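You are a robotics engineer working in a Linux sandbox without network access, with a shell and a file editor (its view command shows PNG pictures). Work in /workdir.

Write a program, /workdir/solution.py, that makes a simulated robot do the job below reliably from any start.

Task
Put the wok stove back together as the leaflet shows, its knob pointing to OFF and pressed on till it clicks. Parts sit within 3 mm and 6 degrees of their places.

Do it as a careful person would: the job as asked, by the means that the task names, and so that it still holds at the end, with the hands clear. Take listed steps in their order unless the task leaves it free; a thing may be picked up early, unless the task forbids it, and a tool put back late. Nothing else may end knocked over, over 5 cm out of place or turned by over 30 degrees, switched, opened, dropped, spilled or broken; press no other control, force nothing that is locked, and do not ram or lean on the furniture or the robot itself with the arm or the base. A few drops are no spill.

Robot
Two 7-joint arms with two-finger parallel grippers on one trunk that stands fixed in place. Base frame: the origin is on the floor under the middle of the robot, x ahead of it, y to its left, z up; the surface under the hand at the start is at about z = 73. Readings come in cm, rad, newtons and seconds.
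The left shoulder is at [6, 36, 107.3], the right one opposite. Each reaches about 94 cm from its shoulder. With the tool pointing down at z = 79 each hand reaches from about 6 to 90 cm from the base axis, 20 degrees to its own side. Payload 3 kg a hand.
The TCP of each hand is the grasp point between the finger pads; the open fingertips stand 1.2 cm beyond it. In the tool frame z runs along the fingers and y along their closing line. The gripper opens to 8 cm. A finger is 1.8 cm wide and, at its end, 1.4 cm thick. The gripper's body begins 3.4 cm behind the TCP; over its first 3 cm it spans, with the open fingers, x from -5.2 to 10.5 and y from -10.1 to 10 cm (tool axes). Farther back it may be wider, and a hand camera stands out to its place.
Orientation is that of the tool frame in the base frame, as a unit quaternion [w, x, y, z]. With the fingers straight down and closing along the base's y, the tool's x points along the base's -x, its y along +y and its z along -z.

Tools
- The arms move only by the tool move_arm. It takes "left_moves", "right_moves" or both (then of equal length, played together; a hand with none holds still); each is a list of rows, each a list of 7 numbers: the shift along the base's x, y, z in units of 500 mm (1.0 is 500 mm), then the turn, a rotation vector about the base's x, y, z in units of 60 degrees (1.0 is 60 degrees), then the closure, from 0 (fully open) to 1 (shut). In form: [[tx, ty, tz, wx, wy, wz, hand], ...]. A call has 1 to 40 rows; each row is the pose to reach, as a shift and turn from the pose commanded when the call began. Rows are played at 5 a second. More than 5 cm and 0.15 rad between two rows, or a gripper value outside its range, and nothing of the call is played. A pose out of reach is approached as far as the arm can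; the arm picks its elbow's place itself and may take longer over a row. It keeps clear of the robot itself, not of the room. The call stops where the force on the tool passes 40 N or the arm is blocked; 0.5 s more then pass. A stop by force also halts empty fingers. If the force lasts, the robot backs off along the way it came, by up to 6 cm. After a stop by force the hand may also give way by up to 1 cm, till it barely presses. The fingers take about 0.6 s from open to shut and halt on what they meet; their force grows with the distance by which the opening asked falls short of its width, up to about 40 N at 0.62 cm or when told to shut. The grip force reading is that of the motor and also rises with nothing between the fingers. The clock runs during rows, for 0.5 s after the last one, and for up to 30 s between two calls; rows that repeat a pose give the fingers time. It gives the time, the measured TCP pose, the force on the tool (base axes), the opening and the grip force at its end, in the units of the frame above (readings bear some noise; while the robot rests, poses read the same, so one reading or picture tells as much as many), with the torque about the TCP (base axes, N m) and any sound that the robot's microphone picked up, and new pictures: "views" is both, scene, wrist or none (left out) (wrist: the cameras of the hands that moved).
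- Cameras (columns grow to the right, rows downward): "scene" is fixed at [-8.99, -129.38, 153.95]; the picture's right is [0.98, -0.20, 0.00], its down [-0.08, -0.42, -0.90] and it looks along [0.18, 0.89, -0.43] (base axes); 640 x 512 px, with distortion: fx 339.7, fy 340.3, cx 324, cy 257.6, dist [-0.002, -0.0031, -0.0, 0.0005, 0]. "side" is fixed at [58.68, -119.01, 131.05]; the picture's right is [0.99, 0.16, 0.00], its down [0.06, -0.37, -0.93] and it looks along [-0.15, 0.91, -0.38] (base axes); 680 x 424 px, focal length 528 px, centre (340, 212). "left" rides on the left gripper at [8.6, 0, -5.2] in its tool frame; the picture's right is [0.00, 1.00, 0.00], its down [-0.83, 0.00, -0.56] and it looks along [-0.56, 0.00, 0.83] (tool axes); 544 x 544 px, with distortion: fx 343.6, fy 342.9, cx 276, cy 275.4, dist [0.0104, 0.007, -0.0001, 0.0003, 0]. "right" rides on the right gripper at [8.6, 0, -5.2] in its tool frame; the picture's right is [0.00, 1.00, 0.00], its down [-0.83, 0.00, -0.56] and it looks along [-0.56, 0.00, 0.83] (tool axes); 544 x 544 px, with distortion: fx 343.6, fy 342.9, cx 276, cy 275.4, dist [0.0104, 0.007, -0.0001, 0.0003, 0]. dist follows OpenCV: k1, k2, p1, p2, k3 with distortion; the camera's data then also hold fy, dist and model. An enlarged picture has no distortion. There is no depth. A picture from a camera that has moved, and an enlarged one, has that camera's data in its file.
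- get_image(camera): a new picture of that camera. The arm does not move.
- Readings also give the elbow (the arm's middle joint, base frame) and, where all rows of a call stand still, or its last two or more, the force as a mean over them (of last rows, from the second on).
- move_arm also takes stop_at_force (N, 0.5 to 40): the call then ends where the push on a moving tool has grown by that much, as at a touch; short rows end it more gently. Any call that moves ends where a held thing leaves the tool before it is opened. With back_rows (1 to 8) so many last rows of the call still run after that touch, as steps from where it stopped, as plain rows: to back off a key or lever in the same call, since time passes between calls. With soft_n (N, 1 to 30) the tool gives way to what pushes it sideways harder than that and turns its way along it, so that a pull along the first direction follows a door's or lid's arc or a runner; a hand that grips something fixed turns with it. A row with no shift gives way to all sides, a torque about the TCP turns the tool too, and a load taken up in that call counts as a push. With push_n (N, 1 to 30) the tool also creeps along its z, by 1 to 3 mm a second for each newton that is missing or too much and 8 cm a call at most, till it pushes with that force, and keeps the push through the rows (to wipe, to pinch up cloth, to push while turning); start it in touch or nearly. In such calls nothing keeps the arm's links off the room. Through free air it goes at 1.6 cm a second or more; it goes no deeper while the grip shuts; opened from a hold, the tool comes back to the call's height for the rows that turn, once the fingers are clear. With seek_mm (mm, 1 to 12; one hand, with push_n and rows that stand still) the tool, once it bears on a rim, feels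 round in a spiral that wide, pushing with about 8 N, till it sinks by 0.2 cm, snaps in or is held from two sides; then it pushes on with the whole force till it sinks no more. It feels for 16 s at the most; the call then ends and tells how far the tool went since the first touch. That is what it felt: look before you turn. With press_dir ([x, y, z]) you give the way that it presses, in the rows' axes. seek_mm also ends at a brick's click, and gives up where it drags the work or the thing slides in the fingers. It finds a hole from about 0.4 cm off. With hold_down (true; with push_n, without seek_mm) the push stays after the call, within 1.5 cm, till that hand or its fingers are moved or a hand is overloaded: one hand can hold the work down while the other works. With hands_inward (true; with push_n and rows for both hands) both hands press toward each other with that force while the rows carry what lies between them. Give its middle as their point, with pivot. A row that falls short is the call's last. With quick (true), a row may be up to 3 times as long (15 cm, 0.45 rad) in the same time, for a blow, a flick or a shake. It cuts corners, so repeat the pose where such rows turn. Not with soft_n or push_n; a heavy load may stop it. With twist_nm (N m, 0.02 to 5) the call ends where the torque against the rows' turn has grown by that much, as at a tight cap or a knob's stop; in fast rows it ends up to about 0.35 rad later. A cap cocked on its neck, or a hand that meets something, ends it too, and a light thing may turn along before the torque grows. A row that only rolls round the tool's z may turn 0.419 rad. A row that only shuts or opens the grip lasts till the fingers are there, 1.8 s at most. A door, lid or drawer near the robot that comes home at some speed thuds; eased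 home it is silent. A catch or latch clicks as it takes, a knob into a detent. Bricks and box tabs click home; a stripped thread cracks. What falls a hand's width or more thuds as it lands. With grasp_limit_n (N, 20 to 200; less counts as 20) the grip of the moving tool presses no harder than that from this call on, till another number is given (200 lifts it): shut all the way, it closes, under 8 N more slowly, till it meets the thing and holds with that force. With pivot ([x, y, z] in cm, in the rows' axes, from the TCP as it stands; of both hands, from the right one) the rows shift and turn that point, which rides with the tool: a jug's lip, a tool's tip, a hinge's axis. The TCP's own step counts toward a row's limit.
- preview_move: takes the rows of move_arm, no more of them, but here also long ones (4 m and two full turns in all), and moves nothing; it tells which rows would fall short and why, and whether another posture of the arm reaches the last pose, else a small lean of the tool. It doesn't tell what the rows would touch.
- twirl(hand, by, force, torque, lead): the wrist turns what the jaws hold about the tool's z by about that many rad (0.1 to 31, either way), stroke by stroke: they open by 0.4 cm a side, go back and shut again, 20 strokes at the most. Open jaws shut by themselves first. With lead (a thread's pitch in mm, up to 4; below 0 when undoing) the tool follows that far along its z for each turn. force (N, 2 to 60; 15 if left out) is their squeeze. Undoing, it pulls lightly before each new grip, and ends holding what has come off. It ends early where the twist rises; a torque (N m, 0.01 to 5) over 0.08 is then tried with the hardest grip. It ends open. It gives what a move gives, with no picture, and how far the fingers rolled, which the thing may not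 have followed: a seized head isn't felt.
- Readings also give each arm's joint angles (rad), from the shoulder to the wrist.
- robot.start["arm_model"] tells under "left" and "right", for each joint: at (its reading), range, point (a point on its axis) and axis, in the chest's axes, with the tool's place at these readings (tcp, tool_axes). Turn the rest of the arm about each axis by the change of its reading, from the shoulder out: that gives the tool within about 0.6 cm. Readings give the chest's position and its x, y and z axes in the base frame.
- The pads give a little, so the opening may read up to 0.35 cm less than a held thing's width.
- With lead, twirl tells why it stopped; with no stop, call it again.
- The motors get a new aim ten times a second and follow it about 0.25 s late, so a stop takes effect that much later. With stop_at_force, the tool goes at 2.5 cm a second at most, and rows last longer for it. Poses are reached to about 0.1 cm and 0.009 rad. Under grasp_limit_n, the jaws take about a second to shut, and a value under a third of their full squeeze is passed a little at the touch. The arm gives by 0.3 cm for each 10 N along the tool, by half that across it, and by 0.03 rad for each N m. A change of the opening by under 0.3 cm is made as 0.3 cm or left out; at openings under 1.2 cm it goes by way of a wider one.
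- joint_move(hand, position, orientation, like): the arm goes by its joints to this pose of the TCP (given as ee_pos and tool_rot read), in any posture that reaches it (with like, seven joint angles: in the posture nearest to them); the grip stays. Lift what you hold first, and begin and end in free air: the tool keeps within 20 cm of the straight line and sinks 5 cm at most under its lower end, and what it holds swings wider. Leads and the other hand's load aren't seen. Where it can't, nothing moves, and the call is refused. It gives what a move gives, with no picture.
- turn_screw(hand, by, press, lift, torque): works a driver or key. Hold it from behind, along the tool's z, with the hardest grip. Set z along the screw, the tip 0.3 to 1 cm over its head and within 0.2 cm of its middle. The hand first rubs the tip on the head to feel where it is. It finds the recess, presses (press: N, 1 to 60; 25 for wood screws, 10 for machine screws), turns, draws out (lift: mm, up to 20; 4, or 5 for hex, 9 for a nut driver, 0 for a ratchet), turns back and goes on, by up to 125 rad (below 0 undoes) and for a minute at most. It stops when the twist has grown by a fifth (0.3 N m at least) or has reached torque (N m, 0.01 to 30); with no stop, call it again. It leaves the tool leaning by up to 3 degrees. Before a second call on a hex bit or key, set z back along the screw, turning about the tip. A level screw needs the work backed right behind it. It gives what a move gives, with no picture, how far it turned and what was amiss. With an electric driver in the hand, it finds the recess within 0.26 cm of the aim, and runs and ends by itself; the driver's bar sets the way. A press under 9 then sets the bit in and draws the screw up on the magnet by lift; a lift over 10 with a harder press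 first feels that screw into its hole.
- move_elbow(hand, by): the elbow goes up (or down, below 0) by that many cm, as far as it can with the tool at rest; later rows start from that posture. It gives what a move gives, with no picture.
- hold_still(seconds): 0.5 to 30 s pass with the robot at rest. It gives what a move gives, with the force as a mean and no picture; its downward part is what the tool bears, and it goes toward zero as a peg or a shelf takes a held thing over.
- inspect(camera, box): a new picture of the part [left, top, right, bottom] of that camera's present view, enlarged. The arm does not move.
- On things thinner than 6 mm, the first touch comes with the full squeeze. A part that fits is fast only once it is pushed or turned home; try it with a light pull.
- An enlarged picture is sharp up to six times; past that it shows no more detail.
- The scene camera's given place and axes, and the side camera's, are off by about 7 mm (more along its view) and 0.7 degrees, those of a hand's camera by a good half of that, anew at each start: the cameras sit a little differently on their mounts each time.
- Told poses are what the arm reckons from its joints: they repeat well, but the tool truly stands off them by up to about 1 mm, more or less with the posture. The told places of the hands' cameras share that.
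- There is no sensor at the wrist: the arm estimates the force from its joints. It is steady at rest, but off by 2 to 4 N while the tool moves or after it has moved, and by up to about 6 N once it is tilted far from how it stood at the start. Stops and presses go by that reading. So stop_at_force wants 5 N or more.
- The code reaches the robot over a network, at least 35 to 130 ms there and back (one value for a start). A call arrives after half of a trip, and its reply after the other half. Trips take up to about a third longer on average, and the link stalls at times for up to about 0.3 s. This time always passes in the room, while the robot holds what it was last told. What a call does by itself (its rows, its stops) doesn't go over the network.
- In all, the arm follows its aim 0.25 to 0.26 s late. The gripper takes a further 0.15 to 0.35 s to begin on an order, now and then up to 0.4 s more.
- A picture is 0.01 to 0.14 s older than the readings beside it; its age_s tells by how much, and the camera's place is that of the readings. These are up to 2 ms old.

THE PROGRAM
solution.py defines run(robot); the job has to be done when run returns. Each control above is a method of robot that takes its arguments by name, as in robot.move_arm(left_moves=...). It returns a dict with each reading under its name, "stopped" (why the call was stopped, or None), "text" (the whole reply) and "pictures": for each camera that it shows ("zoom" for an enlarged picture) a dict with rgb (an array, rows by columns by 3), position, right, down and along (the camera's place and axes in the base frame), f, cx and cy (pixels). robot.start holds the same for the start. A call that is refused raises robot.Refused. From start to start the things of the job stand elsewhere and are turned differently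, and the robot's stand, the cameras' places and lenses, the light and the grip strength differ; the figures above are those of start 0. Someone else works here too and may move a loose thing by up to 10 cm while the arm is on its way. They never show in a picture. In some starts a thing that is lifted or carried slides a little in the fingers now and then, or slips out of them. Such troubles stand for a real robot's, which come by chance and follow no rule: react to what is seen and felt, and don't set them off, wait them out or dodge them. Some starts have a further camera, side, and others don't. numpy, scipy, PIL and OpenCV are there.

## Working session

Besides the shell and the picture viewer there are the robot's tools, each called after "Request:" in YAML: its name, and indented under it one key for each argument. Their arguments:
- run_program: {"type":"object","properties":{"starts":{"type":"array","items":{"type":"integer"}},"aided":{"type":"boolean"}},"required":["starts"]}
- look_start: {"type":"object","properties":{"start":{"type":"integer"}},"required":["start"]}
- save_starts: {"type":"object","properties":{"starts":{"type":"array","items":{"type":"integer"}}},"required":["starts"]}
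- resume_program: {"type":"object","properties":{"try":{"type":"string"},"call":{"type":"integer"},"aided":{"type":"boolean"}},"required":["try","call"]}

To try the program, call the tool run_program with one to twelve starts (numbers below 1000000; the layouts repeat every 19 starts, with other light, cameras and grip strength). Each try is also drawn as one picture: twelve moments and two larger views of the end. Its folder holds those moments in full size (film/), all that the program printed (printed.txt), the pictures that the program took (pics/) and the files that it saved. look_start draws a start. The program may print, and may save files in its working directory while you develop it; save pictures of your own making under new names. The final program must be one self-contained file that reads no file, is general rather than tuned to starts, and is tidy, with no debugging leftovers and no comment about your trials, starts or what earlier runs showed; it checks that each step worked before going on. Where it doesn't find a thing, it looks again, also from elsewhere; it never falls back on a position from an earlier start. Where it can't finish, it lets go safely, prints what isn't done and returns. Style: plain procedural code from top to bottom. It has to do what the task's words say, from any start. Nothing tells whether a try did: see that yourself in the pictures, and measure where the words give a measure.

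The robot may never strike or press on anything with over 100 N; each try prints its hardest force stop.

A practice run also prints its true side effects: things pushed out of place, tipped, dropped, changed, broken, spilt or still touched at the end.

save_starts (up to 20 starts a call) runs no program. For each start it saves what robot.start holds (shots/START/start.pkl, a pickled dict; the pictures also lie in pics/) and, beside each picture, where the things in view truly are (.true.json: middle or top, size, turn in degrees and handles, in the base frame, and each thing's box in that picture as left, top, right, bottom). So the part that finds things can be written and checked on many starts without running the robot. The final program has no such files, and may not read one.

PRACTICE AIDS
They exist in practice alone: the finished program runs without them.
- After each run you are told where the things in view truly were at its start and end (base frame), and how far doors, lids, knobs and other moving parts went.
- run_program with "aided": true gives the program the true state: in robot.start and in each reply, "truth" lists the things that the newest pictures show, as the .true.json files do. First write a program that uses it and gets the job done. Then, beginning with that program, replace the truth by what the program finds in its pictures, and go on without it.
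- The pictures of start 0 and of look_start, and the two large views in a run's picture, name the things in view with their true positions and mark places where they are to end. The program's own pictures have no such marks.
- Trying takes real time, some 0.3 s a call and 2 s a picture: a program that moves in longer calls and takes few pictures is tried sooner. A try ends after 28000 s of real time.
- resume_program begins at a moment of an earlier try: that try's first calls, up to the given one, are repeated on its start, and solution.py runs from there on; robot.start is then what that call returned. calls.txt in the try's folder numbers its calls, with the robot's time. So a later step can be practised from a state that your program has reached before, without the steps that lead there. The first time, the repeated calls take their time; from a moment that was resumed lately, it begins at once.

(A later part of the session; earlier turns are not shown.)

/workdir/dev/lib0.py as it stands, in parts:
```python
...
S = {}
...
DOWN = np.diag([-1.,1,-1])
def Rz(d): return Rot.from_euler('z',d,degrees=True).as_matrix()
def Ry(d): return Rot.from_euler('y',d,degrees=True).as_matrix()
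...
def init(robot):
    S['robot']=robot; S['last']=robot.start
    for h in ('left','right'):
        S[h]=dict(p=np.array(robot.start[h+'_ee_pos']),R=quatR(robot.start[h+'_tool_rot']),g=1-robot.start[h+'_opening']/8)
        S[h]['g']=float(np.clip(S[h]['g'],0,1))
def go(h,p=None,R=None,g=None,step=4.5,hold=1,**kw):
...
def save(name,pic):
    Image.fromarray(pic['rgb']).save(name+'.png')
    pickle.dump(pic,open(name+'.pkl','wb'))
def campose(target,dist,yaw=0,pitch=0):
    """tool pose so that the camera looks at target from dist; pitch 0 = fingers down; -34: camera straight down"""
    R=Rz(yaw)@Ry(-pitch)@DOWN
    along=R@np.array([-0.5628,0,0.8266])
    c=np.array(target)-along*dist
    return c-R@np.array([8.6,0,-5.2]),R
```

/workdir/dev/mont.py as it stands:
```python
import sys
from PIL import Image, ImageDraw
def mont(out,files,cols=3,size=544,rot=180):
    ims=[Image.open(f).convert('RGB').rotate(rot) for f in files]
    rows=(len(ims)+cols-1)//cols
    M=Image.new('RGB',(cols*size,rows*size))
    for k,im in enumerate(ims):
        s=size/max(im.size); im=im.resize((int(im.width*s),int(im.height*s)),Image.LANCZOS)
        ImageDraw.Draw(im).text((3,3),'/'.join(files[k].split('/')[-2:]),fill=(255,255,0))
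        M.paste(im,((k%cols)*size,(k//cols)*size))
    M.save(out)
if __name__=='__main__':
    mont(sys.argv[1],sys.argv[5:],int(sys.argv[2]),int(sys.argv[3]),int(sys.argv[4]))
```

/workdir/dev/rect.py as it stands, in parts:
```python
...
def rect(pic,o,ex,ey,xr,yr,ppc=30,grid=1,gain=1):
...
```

View /tmp/a.png

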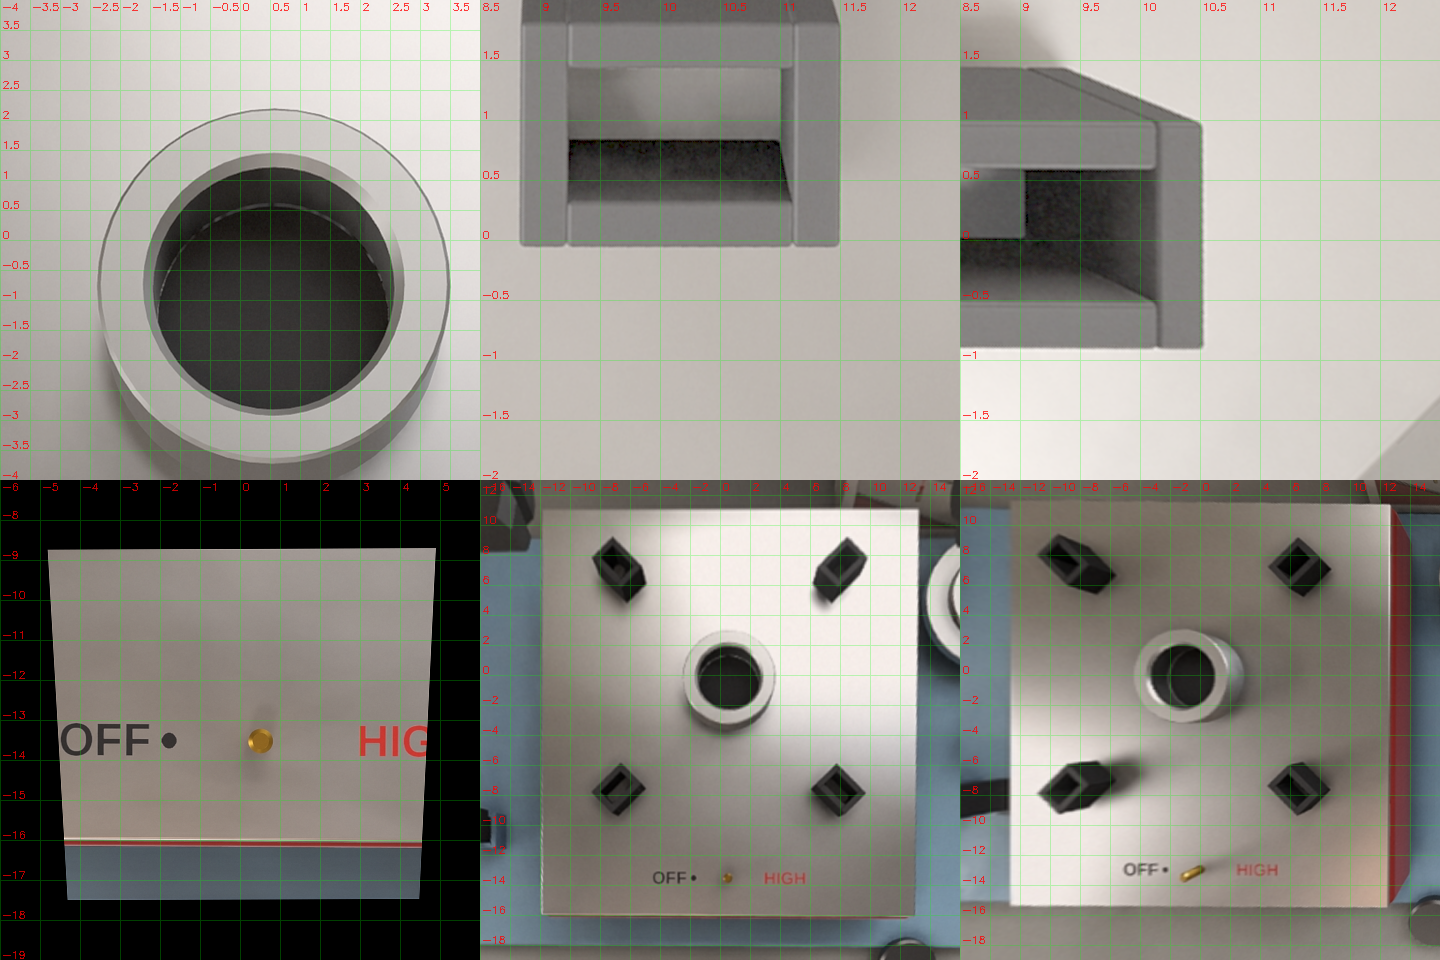

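```bash
cd /workdir; cat > dev/ba.py <<'EOF'
"""dev-only: bundle adjustment with free dimensions"""
import numpy as np, cv2, pickle
from scipy.spatial.transform import Rotation as Rot
from scipy.optimize import least_squares
def load(f):
    p=pickle.load(open(f,'rb')); p['name']=f
    p['img']=cv2.GaussianBlur(np.sqrt(p['rgb'].astype(np.float32)/255+0.01),(0,0),0.9)
    A=np.array([p['right'],p['down'],p['along']]); u,_,vt=np.linalg.svd(A); p['A']=u@vt
    return p
def corrected(pic,cal):
    A=Rot.from_rotvec(cal[:3]).as_matrix()@pic['A']; pos=pic['position']+cal[3:6]@pic['A']
    q=dict(pic); q.update(position=pos,right=A[0],down=A[1],along=A[2],A=A); return q
def project(pic,P):
    d=(P-pic['position'])@pic['A'].T; x=d[...,0]/d[...,2]; y=d[...,1]/d[...,2]
    if 'dist' in pic:
        k1,k2,p1,p2,k3=pic['dist']; r2=x*x+y*y; s=1+k1*r2+k2*r2*r2+k3*r2**3
        x,y=x*s+2*p1*x*y+p2*(r2+2*x*x),y*s+p1*(r2+2*y*y)+2*p2*x*y
    return np.stack([pic['cx']+pic['f']*x,pic['cy']+pic.get('fy',pic['f'])*y],-1)-0.5
def search(pic,uv,n,sig):
    R=int(np.ceil(2.5*sig))+2; s=np.arange(-R,R+1)
    t=n[:,::-1]*[1,-1]
    prof=0
    for a in (-2,0,2):
        q=(uv[:,None]+s[None,:,None]*n[:,None]+a*t[:,None]).astype(np.float32)
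        prof=prof+cv2.remap(pic['img'],q[...,0],q[...,1],cv2.INTER_LINEAR,borderMode=cv2.BORDER_REPLICATE)/3
    g=np.linalg.norm(prof[:,2:]-prof[:,:-2],axis=2)/2; s=s[1:-1]
    pk=(g[:,1:-1]>=g[:,:-2])&(g[:,1:-1]>g[:,2:])
    w=pk*np.sqrt(np.maximum(g[:,1:-1]-0.004,0))*np.exp(-0.5*(s[1:-1]/sig)**2)
    k=w.argmax(1)+1; i=np.arange(len(k))
    a,b,c=g[i,k-1],g[i,k],g[i,k+1]
    off=s[k]+0.5*(a-c)/np.minimum(a-2*b+c,-1e-9)
    h,wd=pic['img'].shape[:2]
    ok=(w.max(1)>0)&(uv[:,0]>3)&(uv[:,1]>3)&(uv[:,0]<wd-4)&(uv[:,1]<h-4)
    return np.where(ok,off,0),ok*np.clip(b/0.02,0,1)
def circle(c,r,n=72,R=np.eye(3)):
    a=np.arange(n)*2*np.pi/n; e=np.stack([np.cos(a),np.sin(a),0*a],1)@R.T; t=np.stack([-np.sin(a),np.cos(a),0*a],1)@R.T
    return np.array(c)+r*e,t
def line(a,b,n):
    a,b=np.array(a,float),np.array(b,float); s=(np.arange(n)+1)/(n+1)
    return a+s[:,None]*(b-a),np.tile((b-a)/np.linalg.norm(b-a),(n,1))
def cat(L): return np.vstack([l[0] for l in L]),np.vstack([l[1] for l in L])
def adjust(views,model,par,free,sigs,prior=None,verbose=True):
    """model(par,view)->(camera,P,T); par dict"""
    par=dict(par)
    for sg in sigs:
        obs=[]
        for v in views:
            cam,P,T=model(par,v); uv=project(cam,P); t=project(cam,P+0.01*T)-uv; t/=np.linalg.norm(t,axis=1)[:,None]+1e-12; n=t[:,::-1]*[1,-1]
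            sc=np.linalg.norm(P-cam['position'],axis=1).mean()/cam['f']
            off,w=search(v,uv,n,max(1.0,sg/sc)); obs.append((uv+off[:,None]*n,n,w,sc))
        def res(x):
            q=dict(par); q.update(zip(free,x)); out=[]
            for v,(tg,n,w,sc) in zip(views,obs):
                cam,P,T=model(q,v); out.append(((project(cam,P)-tg)*n).sum(1)*w*sc/(0.4*sg))
            if prior: out.append(prior(q))
            return np.concatenate(out)
        r=least_squares(res,[par[k] for k in free],loss='cauchy',max_nfev=8,x_scale='jac')
        par.update(zip(free,r.x))
        if verbose: print(sg,'median res mm',np.median(np.abs(r.fun[r.fun!=0]))*4*sg)
    return par
def draw(v,model,par,gain=1.5):
    cam,P,T=model(par,v); im=(255*(v['rgb']/255.)**(1/gain)).astype(np.uint8).copy()
    for u in project(cam,P):
        if abs(u).max()<3000: cv2.circle(im,(int(u[0]*16),int(u[1]*16)),14,(0,255,0),-1,cv2.LINE_AA,4)
    return im[::-1,::-1]
def sheet(ims,cols,out='/tmp/a.png',size=500):
    ims=[cv2.resize(i,(size,size),interpolation=cv2.INTER_AREA) for i in ims]
    while len(ims)%cols: ims.append(np.zeros_like(ims[0]))
    cv2.imwrite(out,np.vstack([np.hstack(ims[k:k+cols]) for k in range(0,len(ims),cols)])[...,::-1])
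CAL=['rx','ry','rz','tx','ty','tz']
def calof(p,pre=''): return np.array([p[pre+k] for k in CAL])
EOF
cat > dev/ba_stove.py <<'EOF'
import sys,glob; sys.path.insert(0,'/workdir/dev')
from ba import *
views=[load(f) for f in sorted(glob.glob('/workdir/runs/006_start0/st*.pkl'))]
for v in views: v['k']=int(v['name'].split('/')[-1][2]); v['what']=v['name'].split('_')[-1][:-4]
par=dict(rx=0,ry=0,rz=0,tx=0,ty=0,tz=0,x=69.6,y=-2,zs=83,zc=82.9,zp=81.2,zt=83,yaw=0,ro=2.9,ri=2.17,sr=10.3,sl=1.32,sw=0.94,il=0.92,iw=0.55,sx=-13.1,rt=0.2,dy=2.3,dx=-13.1,rd=0.2,x0=-15.6,x1=11.6,hw=12.8)
for k in range(6):
    for a in 'xyz': par['d%d%s'%(k,a)]=0
def parts(p,what):
    L=[]
    if what=='collar': L+=[circle([0,0,p['zc']],p['ro']),circle([0,0,p['zc']],p['ri'])]
    for j,(a,b) in enumerate([(1,1),(1,-1),(-1,1),(-1,-1)]):
        if what=='s%d'%j:
            e=np.array([a,b,0])/2**.5; f=np.array([-b,a,0])/2**.5; c=e*p['sr']+[0,0,p['zs']]
            for l,w in ((p['sl'],p['sw']),(p['il'],p['iw'])):
                q=[c+l*e+w*f,c-l*e+w*f,c-l*e-w*f,c+l*e-w*f]
                L+=[line(q[i],q[(i+1)%4],12) for i in range(4)]
    if what=='sp': L+=[circle([p['sx'],0,p['zt']],p['rt'],24),circle([p['dx'],p['dy'],p['zp']],p['rd'],24)]
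    if what=='full':
        q=[[p['x0'],-p['hw'],p['zp']],[p['x1'],-p['hw'],p['zp']],[p['x1'],p['hw'],p['zp']],[p['x0'],p['hw'],p['zp']]]
        L+=[line(q[i],q[(i+1)%4],30) for i in range(4)]
    return cat(L)
def model(p,v):
    P,T=parts(p,v['what']); R=Rot.from_euler('z',p['yaw']).as_matrix()
    return corrected(v,calof(p)),P@R.T+[p['x'],p['y'],0]+np.array([p['d%d%s'%(v['k'],a)] for a in 'xyz']),T@R.T
if __name__=='__main__':
    # coarse: the dark hole of the collar and the sockets as blobs
    pts=[]
    for v in views:
        if v['what'][0]=='s' and v['what']!='sp':
            g=v['rgb'].mean(2); m=(g<0.5*np.percentile(g,60)).astype(np.uint8); m=cv2.morphologyEx(m,cv2.MORPH_CLOSE,np.ones((25,25),np.uint8))
            n,lab,st,cen=cv2.connectedComponentsWithStats(m); 
            k=[i for i in range(1,n) if st[i,4]>8000]
            if k: k=min(k,key=lambda i:np.hypot(*(cen[i]-272))); pts.append((v,cen[k]))
    fr=CAL+['x','y']
    def res(x):
        q=dict(par); q.update(zip(fr,x)); o=[]
        for v,c in pts:
            cam,P,T=model(q,v); o.append((project(cam,P.mean(0)-[0,0,0.9])-c)/5)
        return np.concatenate(o+[x[:3]/0.007,x[3:6]/0.4])
    r=least_squares(res,[par[k] for k in fr],loss='cauchy'); par.update(zip(fr,r.x)); print(r.x,np.median(abs(r.fun)))
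    D=['d%d%s'%(k,a) for k in range(6) for a in 'xyz']
    pr=lambda q:np.array([q[k]/0.03 for k in D])
    vs=[v for v in views if v['what'] not in('full','sp')]
    par=adjust(vs,model,par,CAL+['x','y','zs','zc','yaw','sr'],[0.15,0.1,0.07],None)
    par=adjust(vs,model,par,CAL+['x','y','zs','zc','yaw','sr','ro','ri','sl','sw','il','iw']+D,[0.05,0.03,0.02],pr)
    vs2=[v for v in views if v['what'] in('full','sp')]
    par=adjust(vs2,model,par,['zp','zt','sx','dx','dy','x0','x1','hw'],[0.3,0.2,0.1,0.05],None)
    par=adjust(vs2,model,par,['zp','zt','sx','dx','dy','x0','x1','hw','rt','rd'],[0.05,0.03],None)
    print({k:round(float(x),4) for k,x in par.items()})
    pickle.dump(par,open('/workdir/dev/stove0.pkl','wb'))
    sheet([draw(v,model,par) for v in views if v['k'] in(1,3) and v['what'] in('collar','full','s1','sp')],4,size=400)
EOF
time python3 dev/ba_stove.py
```

```text
[-9.95517696e-03 -5.68411065e-03  3.89532262e-03  4.49277154e-01
  4.18575542e-01 -8.59913100e-01  6.91616679e+01 -1.88480665e+00] 0.4807812929296915
0.15 median res mm 0.2256127077681699
0.1 median res mm 0.14910533532607675
0.07 median res mm 0.14043171157024953
0.05 median res mm 0.06178161234763538
0.03 median res mm 0.049931061227175756
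0.02 median res mm 0.04459612371555247
0.3 median res mm 0.2760654060967214
0.2 median res mm 0.23480785324363926
0.1 median res mm 0.20998114866169948
0.05 median res mm 0.17936518085515007
0.05 median res mm 0.17077604409315775
0.03 median res mm 0.16259060376370765
{'rx': -0.0102, 'ry': -0.0094, 'rz': 0.0002, 'tx': 0.2952, 'ty': 0.1914, 'tz': -0.4251, 'x': 69.1479, 'y': -1.9757, 'zs': 82.8994, 'zc': 82.7207, 'zp': 81.0933, 'zt': 82.5153, 'yaw': -0.0017, 'ro': 2.9308, 'ri': 2.2164, 'sr': 10.2165, 'sl': 1.3547, 'sw': 0.9489, 'il': 0.9647, 'iw': 0.5655, 'sx': -13.0197, 'rt': 0.2005, 'dy': 2.347, 'dx': -13.0265, 'rd': 0.1901, 'x0': -15.6084, 'x1': 11.9939, 'hw': 12.7778, 'd0x': -0.0152, 'd0y': 0.0158, 'd0z': -0.0116, 'd1x': -0.0067, 'd1y': -0.0004, 'd1z': 0.0362, 'd2x': 0.0041, 'd2y': 0.0011, 'd2z': 0.0047, 'd3x': -0.0026, 'd3y': -0.0057, 'd3z': -0.0056, 'd4x': 0.0109, 'd4y': -0.0128, 'd4z': 0.0044, 'd5x': 0.0079, 'd5y': 0.0033, 'd5z': -0.0088}
real	0m7.399s
user	0m10.086s
sys	0m0.353s
```

View /tmp/a.png

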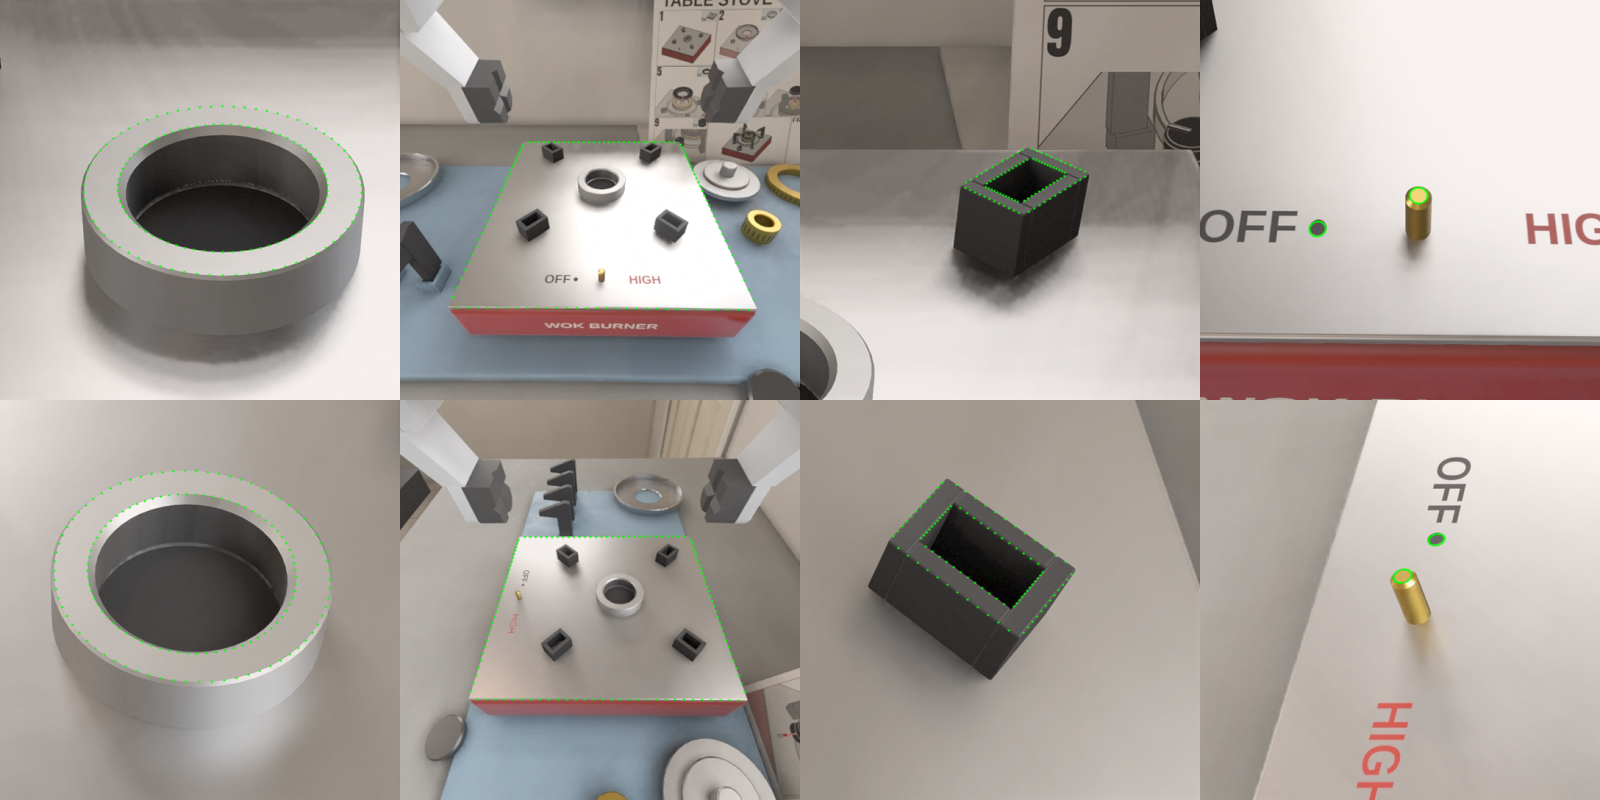

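```bash
cd /workdir; cat > dev/ba_parts.py <<'EOF'
import sys,glob; sys.path.insert(0,'/workdir/dev')
from ba import *
cal=calof(pickle.load(open('/workdir/dev/stove0.pkl','rb')))
G={'burner_base':([77.8,-22.5,74.2],[(5.15,2.1),(3.4,2.7),(0.95,4.7)]),
'flame_ring':([77.8,-35.5,74.2],[(5.1,1.4),(3.7,1.4)]),
'ring_cap':([63.8,-35.5,74.2],[(5.35,1.4),(3.1,1.4)]),
'burner_crown':([67.7,-23.9,74.2],[(1.95,2.6),(1.25,2.6)]),
'gas_knob':([46.9,-31.5,73],[(1.7,2.4)])}
ims=[];maps=[]
for n,(c,circ) in G.items():
    views=[corrected(load(f),cal) for f in sorted(glob.glob('/workdir/runs/006_start0/%s_?.pkl'%n))]
    par=dict(x=c[0],y=c[1])
    for k,(r,z) in enumerate(circ): par['r%d'%k]=r; par['z%d'%k]=z
    def model(p,v):
        return (v,)+cat([circle([p['x'],p['y'],c[2]-0.1+p['z%d'%k]],p['r%d'%k]) for k in range(len(circ))])
    par=adjust(views,model,par,list(par),[0.15,0.1,0.05,0.03,0.02],verbose=False)
    print(n,{k:round(float(x),3) for k,x in par.items()})
    ims+=[draw(v,model,par) for v in views[:2]]
    rs=np.arange(0,5.6,0.0125); zs=np.arange(5,-0.3,-0.0125)
    a=np.arange(48)*2*np.pi/48; acc=0
    Rr,Zz=np.meshgrid(rs,zs)
    for v in views:
        g=np.hypot(*[np.linalg.norm(cv2.Sobel(v['img'],cv2.CV_32F,*d),axis=2) for d in((1,0),(0,1))])/8
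        g=np.minimum(g,0.015)
        for t in a:
            P=np.stack([par['x']+Rr*np.cos(t),par['y']+Rr*np.sin(t),Zz+c[2]-0.1],-1); uv=project(v,P).astype(np.float32)
            acc=acc+cv2.remap(g,uv[...,0],uv[...,1],cv2.INTER_LINEAR)
    acc/=48*len(views)*0.015
    from scipy.ndimage import maximum_filter
    pk=np.argwhere((maximum_filter(acc,7)==acc)&(acc>0.36)); pk=sorted(pk,key=lambda q:-acc[tuple(q)])[:14]
    print([(round(rs[j],2),round(zs[i],2),round(float(acc[i,j]),2)) for i,j in pk if rs[j]>0.4].__repr__().replace('np.float64',''))
    maps.append(cv2.applyColorMap((np.clip(acc,0,1)*255).astype(np.uint8),cv2.COLORMAP_JET)[...,::-1])
sheet(ims,5,size=320); sheet(maps,3,'/tmp/b.png',448)
EOF
time python3 dev/ba_parts.py
```

```text
burner_base {'x': 77.869, 'y': -22.469, 'r0': 5.153, 'z0': 2.302, 'r1': 3.382, 'z1': 2.88, 'r2': 0.949, 'z2': 4.694}
[((5.2), (2.2), 1.0), ((0.95), (4.69), 0.98), ((1.1), (4.57), 0.97), ((3.54), (2.77), 0.97), ((3.51), (2.7), 0.96), ((1.09), (4.49), 0.96), ((3.38), (2.87), 0.95), ((3.4), (2.96), 0.92), ((3.61), (2.54), 0.88), ((5.31), (2.02), 0.77)]
flame_ring {'x': 77.848, 'y': -35.475, 'r0': 5.135, 'z0': 1.443, 'r1': 3.691, 'z1': 1.443}
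[((5.2), (1.39), 1.0), ((5.21), (1.39), 1.0), ((5.19), (1.37), 1.0), ((5.2), (1.37), 1.0), ((5.21), (1.37), 1.0), ((5.22), (1.37), 1.0), ((5.19), (1.36), 1.0), ((5.2), (1.36), 1.0), ((5.21), (1.36), 1.0), ((5.22), (1.36), 1.0), ((3.6), (1.35), 1.0), ((5.18), (1.35), 1.0), ((5.19), (1.35), 1.0), ((5.2), (1.35), 1.0)]
ring_cap {'x': 63.892, 'y': -35.513, 'r0': 5.342, 'z0': 1.408, 'r1': 3.121, 'z1': 1.394}
[((3.1), (1.39), 0.99), ((5.41), (1.34), 0.99), ((5.35), (1.4), 0.98), ((2.92), (0.95), 0.77)]
burner_crown {'x': 67.736, 'y': -23.877, 'r0': 1.985, 'z0': 2.636, 'r1': 1.276, 'z1': 2.635}
[((2.05), (2.57), 1.0), ((2.05), (2.56), 1.0), ((2.06), (2.56), 1.0), ((1.15), (2.51), 1.0), ((1.16), (2.51), 1.0), ((1.15), (2.5), 1.0), ((1.28), (2.64), 0.98), ((1.99), (2.65), 0.97), ((2.05), (0.12), 0.71), ((2.02), (0.01), 0.71)]
gas_knob {'x': 46.951, 'y': -31.484, 'r0': 1.703, 'z0': 2.408}
[((1.7), (2.42), 0.92), ((1.9), (2.21), 0.9), ((1.89), (-0.01), 0.67), ((1.85), (-0.08), 0.66), ((1.89), (0.06), 0.65), ((1.9), (1.4), 0.55), ((1.84), (1.25), 0.55), ((2.12), (1.87), 0.51)]
real	0m3.996s
user	0m4.339s
sys	0m0.245s
```

```bash
cd /workdir; cat >> dev/lib0.py <<'EOF'
def zoom(h,name,target,half):
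    pic=S['cam']
    d=np.array(target)-pic['position']; z=d@pic['along']
    u=pic['cx']+pic['f']*(d@pic['right'])/z; v=pic['cy']+pic['f']*(d@pic['down'])/z; s=max(46,half*pic['f']/z)
    if not(20<u<524 and 20<v<524): return
    u=np.clip(u,s,544-s); v=np.clip(v,s,544-s)
    box=[int(max(0,u-s)),int(max(0,v-s)),int(min(544,u+s)),int(min(544,v+s))]
    save(name,S['robot'].inspect(camera=h,box=box)['pictures']['zoom'])
def shot(h,name):
    S['cam']=S['robot'].get_image(camera=h)['pictures'][h]; save(name,S['cam'])
EOF
cat dev/lib0.py > solution.py; cat >> solution.py <<'EOF'
def run(robot):
    init(robot)
    C=np.array([69.1,-2,82])
    go('right',[55,-35,105])
    for k,(yaw,pitch,dist) in enumerate([(0,-15,32),(0,15,30),(-90,5,32),(30,-5,34)]):
        p,R=campose(C+[-3,0,0],dist,yaw,pitch); r=go('left',p,R,hold=3)
        shot('left','st%d_full'%k)
        zoom('left','st%d_collar'%k,C,4)
        for j,(a,b) in enumerate([(1,1),(1,-1),(-1,1),(-1,-1)]):
            zoom('left','st%d_s%d'%(k,j),C+[7.2*a,7.2*b,0],3)
    for k,(yaw,pitch) in enumerate([(0,0),(-60,-5),(40,10)]):
        p,R=campose([78.1,34.7,75],30,yaw,pitch); go('left',p,R,hold=3); shot('left','tmp'); zoom('left','drip_pan_%d'%k,[78.1,34.7,75],9.5)
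    for k,(yaw,pitch) in enumerate([(0,0),(-50,10),(-90,25)]):
        p,R=campose([59,34,79],28,yaw,pitch); go('left',p,R,hold=3); shot('left','tmp'); zoom('left','support_%d'%k,[59,34,79],6); zoom('left','holder_%d'%k,[60.2,34,75.5],3)
    picks=[('base',[77.8,-22.5,78.4],0,0.5,[0,0,-2],6.5),('flame',[77.8-4.4,-35.5,75.55],90,0.6,[4.4,0,-0.6],6.5),('rcap',[63.8-4.25,-35.5,75.6],90,0.5,[4.25,0,-0.6],6.5),
           ('crown',[67.7,-23.9,76.0],90,0.2,[0,0,-0.5],3.5),('knob',[46.9,-31.5,74.9],90,0.2,[0,0,-0.7],3.5),('ccap',[49.0,-16.9,74.9],0,0.2,[0,0,-0.5],3.5)]
    H=np.array([58,-15,102.])
    for n,p,yaw,g,off,half in picks:
        p=np.array(p); R=Rz(yaw)@DOWN
        if n=='ccap': R=Ry(-13)@R
        go('right',[p[0],p[1],95],R,g); go('right',p+[0,0,3]); go('right',p,hold=2,stop_at_force=8)
        r=go('right',g=1,hold=3); print(n,r['right_opening'],r['right_grip_force'],r['right_force'])
        go('right',[p[0],p[1],97]); r=go('right',H,Rz(yaw)@DOWN,hold=3); print(r['right_ee_pos'],r['right_force'],r['right_opening'])
        shot('right',n+'_own'); zoom('right',n+'_ownz',H+off,half)
        for k,(yw,pitch) in enumerate([(-90,58),(-90,82)]):
            q,Q=campose(H+off,27,yw,pitch); go('left',q,Q,hold=3); shot('left','tmp'); zoom('left','%s_%d'%(n,k),H+off,half)
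        go('right',[p[0],p[1],97],R); go('right',p+[0,0,2]); go('right',p+[0,0,0.05],hold=2,stop_at_force=8); go('right',g=g,hold=3); go('right',[p[0],p[1],95])
    go('right',[55,-35,105],DOWN)
    go('left',[60,34,100],DOWN,0.7); go('left',[60.2,34,81.6],hold=2,stop_at_force=8); r=go('left',g=1,hold=3); print(r['left_opening'])
    go('left',[60.2,34,90],step=2); H=np.array([58,15,105.]); r=go('left',H,hold=3); print(r['left_ee_pos'])
    shot('left','sup_own'); zoom('left','sup_ownz',H+[-1.5,0,-3],6)
    for k,(yw,pitch) in enumerate([(90,56),(45,56),(20,70)]):
        q,Q=campose(H+[0,0,-4],27,yw,pitch); go('right',q,Q,hold=3); shot('right','tmp'); zoom('right','sup_%d'%k,H+[-1.5,0,-3],5.5); zoom('right','supz_%d'%k,H+[0,0,-6.5],2)
EOF
```

```text
(no output)
```

Request:
run_program:
  starts: [0]
  aided: true

```text
start 0: the program ran to its end; ended at 223 s after 184 calls; force stops 0; side effects: st arm0 is still touched; picture: runs/007_start0/film.png
truly, at the start (base frame, cm): drip pan middle [78.1, 34.7, 75.0], turned -81.0 degrees; burner base middle [77.8, -22.5, 76.5], turned -90.0 degrees; flame ring middle [77.8, -35.5, 74.9], turned -90.0 degrees; ring cap middle [63.8, -35.5, 74.9], turned -90.0 degrees; burner crown middle [67.7, -23.9, 75.5], turned -13.0 degrees; centre cap middle [49.0, -16.9, 74.0], turned 98.0 degrees; wok support middle [58.6, 34.0, 78.8], turned 0.0 degrees; wok support middle [58.6, 28.5, 78.8], turned 0.0 degrees; wok support middle [58.6, 23.0, 78.8], turned 0.0 degrees; wok support middle [58.6, 17.5, 78.8], turned 0.0 degrees; gas knob middle [46.9, -31.5, 74.2], turned 93.0 degrees; wok stove middle [67.9, -2.0, 78.6], turned -90.0 degrees; stove leaflet middle [94.3, -32.0, 86.3], turned -90.0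 degrees; blue draining board middle [67.3, -2.0, 74.5], turned -90.0 degrees
truly, at the end (base frame, cm): drip pan middle [78.1, 34.7, 75.0], turned -81.0 degrees; burner base middle [77.8, -22.6, 76.5], turned -90.0 degrees; flame ring middle [77.7, -35.5, 74.9], turned -90.0 degrees; ring cap middle [63.7, -35.5, 74.9], turned -90.0 degrees; burner crown middle [67.7, -23.9, 75.5], turned -13.0 degrees; centre cap middle [49.0, -17.0, 74.0], turned 98.0 degrees; wok support middle [56.4, 15.0, 102.2], turned 0.0 degrees; wok support middle [58.6, 28.5, 78.8], turned 0.0 degrees; wok support middle [58.6, 23.0, 78.8], turned 0.0 degrees; wok support middle [58.6, 17.5, 78.8], turned 0.0 degrees; gas knob middle [46.9, -31.4, 74.2], turned 93.0 degrees; wok stove middle [67.9, -2.0, 78.6], turned -90.0 degrees; blue draining board middle [67.3, -2.0, 74.5], turned -90.0 degrees
base 2.16 39.9 [0.5, -0.6, 0.7]
[58.03, -15.03, 101.99] [-1.0, 0.5, -2.1] 2.16
flame 1.68 40.2 [0.3, -0.9, 0.1]
[57.96, -15.03, 101.99] [-0.1, 0.6, -2.5] 1.68
rcap 2.38 40.4 [-0.3, 0.4, -1.2]
[57.96, -15.04, 102.0] [1.7, -0.8, -5.1] 2.38
crown 3.98 40.2 [0.1, 0.6, -0.4]
[57.97, -15.07, 102.0] [-0.1, -1.1, -3.1] 3.98
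stopped stopped in row 2 (right hand): the force on the tool changed by as much as was asked; the commanded pose now lies on the row's line, as far along as the tool got
knob 3.7 39.8 [0.9, -0.7, -0.3]
[58.0, -15.02, 101.96] [2.7, -1.6, -1.7] 3.7
stopped stopped in row 2 (right hand): the force on the tool changed by as much as was asked; the commanded pose now lies on the row's line, as far along as the tool got
ccap 4.54 40.1 [-0.6, -0.8, -1.8]
[57.99, -15.03, 102.02] [1.7, -0.3, -1.8] 4.54
1.01
[58.06, 15.03, 105.06]
```

```bash
cd /workdir/runs/007_start0; python3 ../../dev/mont.py /tmp/a.png 4 400 180 {base,flame,rcap,crown,knob,ccap}_{0,1}.png;  python3 ../../dev/mont.py /tmp/b.png 4 400 180 {base,flame,rcap,crown,knob,ccap,sup}_own.png sup_ownz.png sup_{0,1}.png supz_{0,2}.png
```

```text
(no output)
```

View /tmp/a.png

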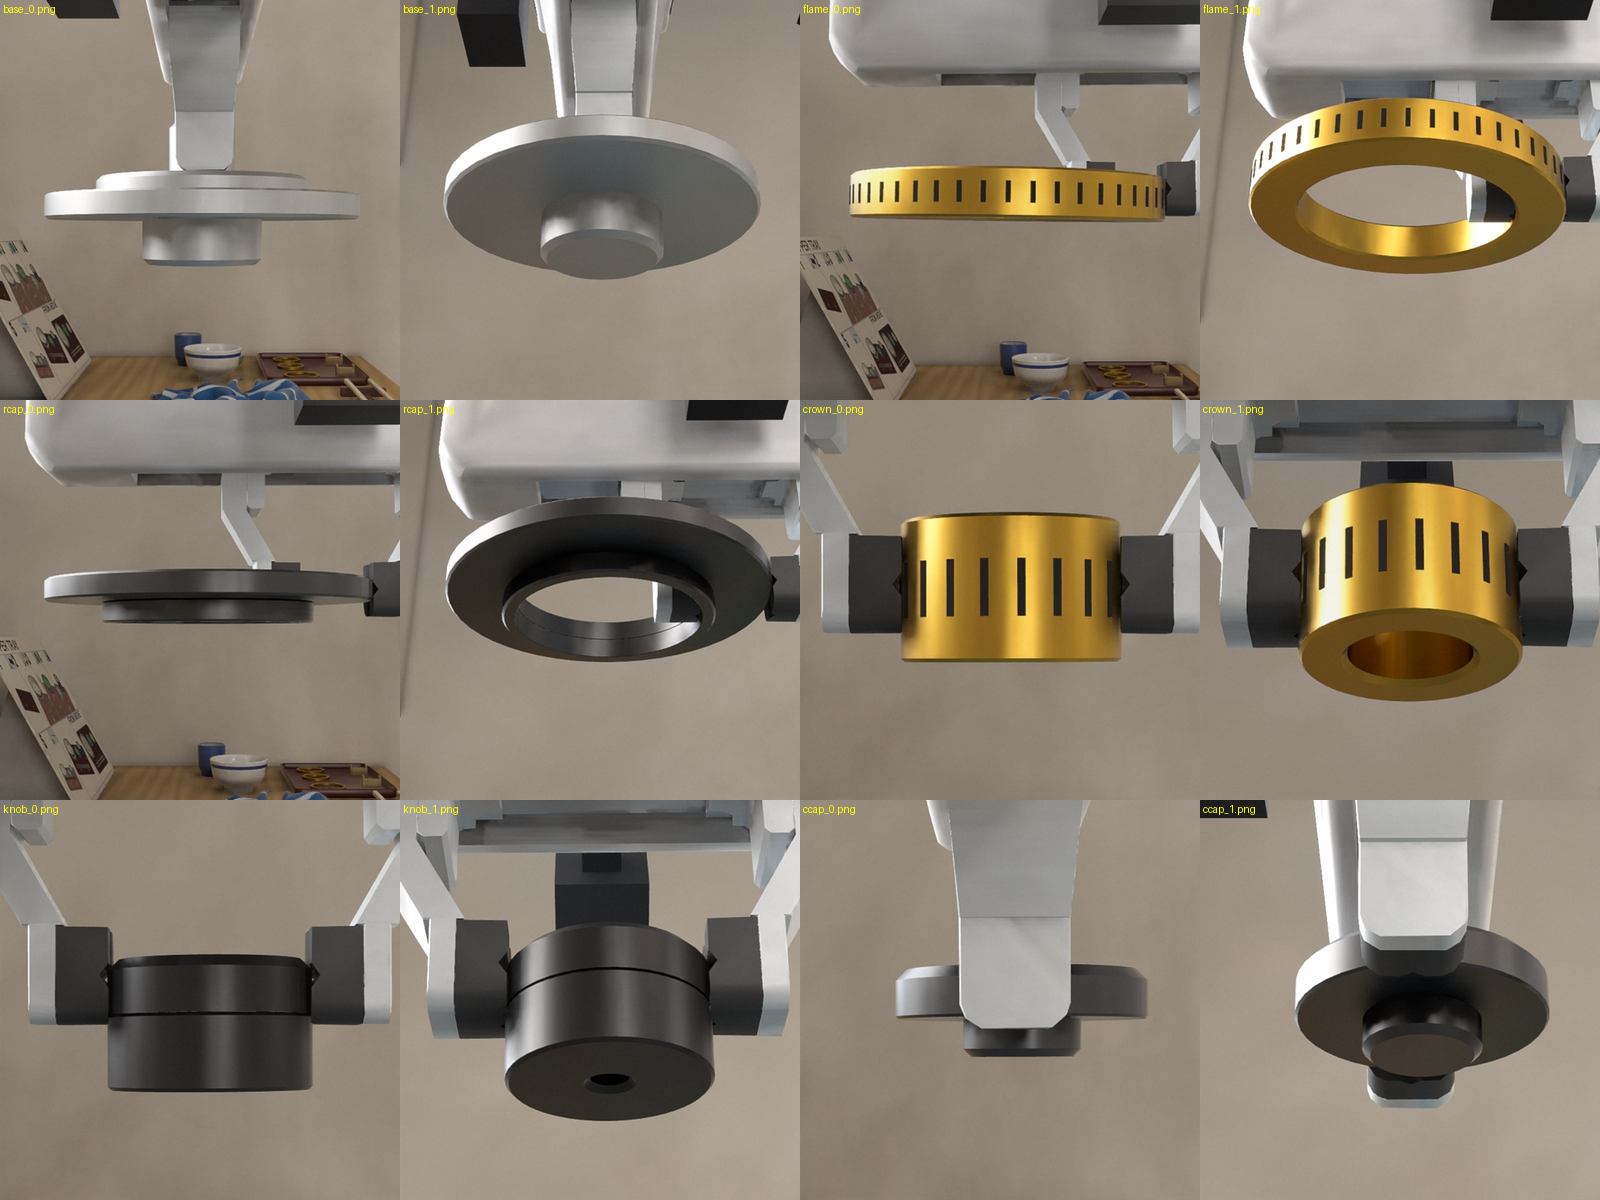

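View /tmp/b.png

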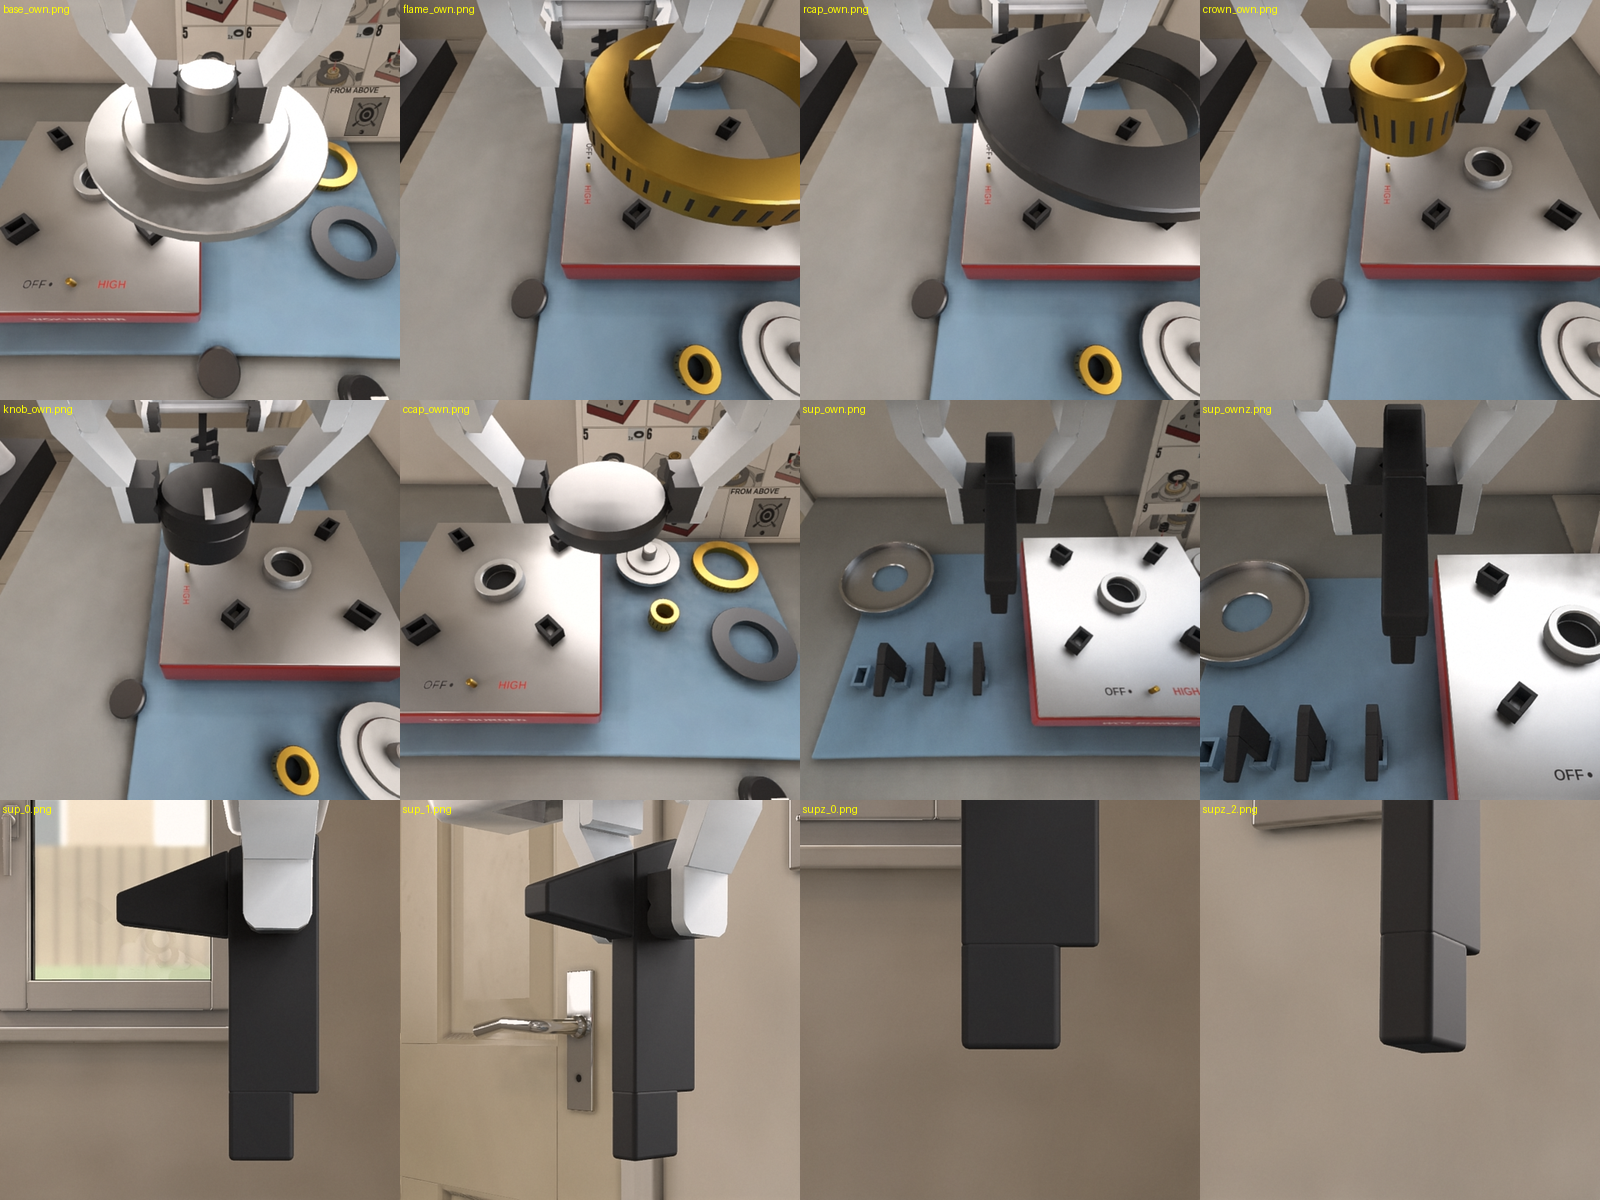

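```bash
cd /workdir; cat > dev/ba_left.py <<'EOF'
import sys,glob; sys.path.insert(0,'/workdir/dev')
from ba import *
import ba_stove as B
views=[load(f) for f in sorted(glob.glob('/workdir/runs/007_start0/st?_*.pkl'))]
for v in views: v['k']=int(v['name'].split('/')[-1][2]); v['what']=v['name'].split('_')[-1][:-4]
par=pickle.load(open('/workdir/dev/stove0.pkl','rb')); model=B.model
D=['d%d%s'%(k,a) for k in range(4) for a in 'xyz']
for k in CAL+D: par[k]=0
vs=[v for v in views if v['what']=='full']
par=adjust(vs,model,par,CAL,[0.6,0.4,0.2,0.1],lambda q:calof(q)/[.01,.01,.01,.5,.5,.5])
vs=[v for v in views if v['what']!='full']
par=adjust(vs,model,par,CAL+['x','y','zs','zc','yaw'],[0.15,0.1,0.07,0.05])
par=adjust(vs,model,par,CAL+['x','y','zs','zc','yaw','sr']+D,[0.05,0.03,0.02],lambda q:np.array([q[k]/0.03 for k in D]))
print({k:round(float(par[k]),4) for k in CAL+['x','y','zs','zc','yaw','sr']+D})
pickle.dump(par,open('/workdir/dev/stove0L.pkl','wb'))
EOF
python3 dev/ba_left.py; python3 - <<'EOF'
import sys; sys.path.insert(0,'/workdir/dev')
from ba import *
from rect import rect
cl=calof(pickle.load(open('/workdir/dev/stove0L.pkl','rb'))); cr=calof(pickle.load(open('/workdir/dev/stove0.pkl','rb')))
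L=lambda n,c: corrected(load('/workdir/runs/007_start0/%s.pkl'%n),c)
a=rect(L('base_0',cl),[58.03,-15.03,102],[-1,0,0],[0,0,1],(-6,1),(-5,1),100,0.5)
b=rect(L('rcap_0',cl),[57.96+4.25,-15.04,102],[-1,0,0],[0,0,1],(-6,1),(-2,1),100,0.5,1.5)
c=rect(L('ccap_0',cl),[57.99,-15.04,102],[-1,0,0],[0,0,1],(-3.5,3.5),(-2.5,0.5),100,0.5,1.5)
d=rect(L('sup_0',cr),[58.06,15.03-0.5,105.06],[1,0,0],[0,0,1],(-5,2),(-8.5,2.5),100,0.5,2)
e=np.zeros((1200,700,3),np.uint8); e[:d.shape[0]]=d[:,:700]
cv2.imwrite('/tmp/a.png',np.hstack([np.vstack([a,b,c])[:1200,:700],e])[...,::-1])
EOF
```

```text
0.6 median res mm 0.5542914064269978
0.4 median res mm 0.5338090849363526
0.2 median res mm 0.4330787411613523
0.1 median res mm 0.38782267402132176
0.15 median res mm 0.08851338555424788
0.1 median res mm 0.06985669571027793
0.07 median res mm 0.06188921907338645
0.05 median res mm 0.05718724778962356
0.05 median res mm 0.05064564461158212
0.03 median res mm 0.04434060337023954
0.02 median res mm 0.04298775502623084
{'rx': 0.0004, 'ry': -0.0008, 'rz': -0.0021, 'tx': 0.1004, 'ty': -0.041, 'tz': -0.7062, 'x': 69.0662, 'y': -2.1012, 'zs': 82.9819, 'zc': 82.7983, 'yaw': -0.0004, 'sr': 10.2204, 'd0x': -0.0064, 'd0y': 0.0006, 'd0z': -0.0224, 'd1x': -0.0064, 'd1y': 0.0044, 'd1z': 0.0219, 'd2x': 0.0042, 'd2y': 0.0014, 'd2z': 0.0131, 'd3x': 0.0088, 'd3y': -0.0065, 'd3z': -0.013}
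```

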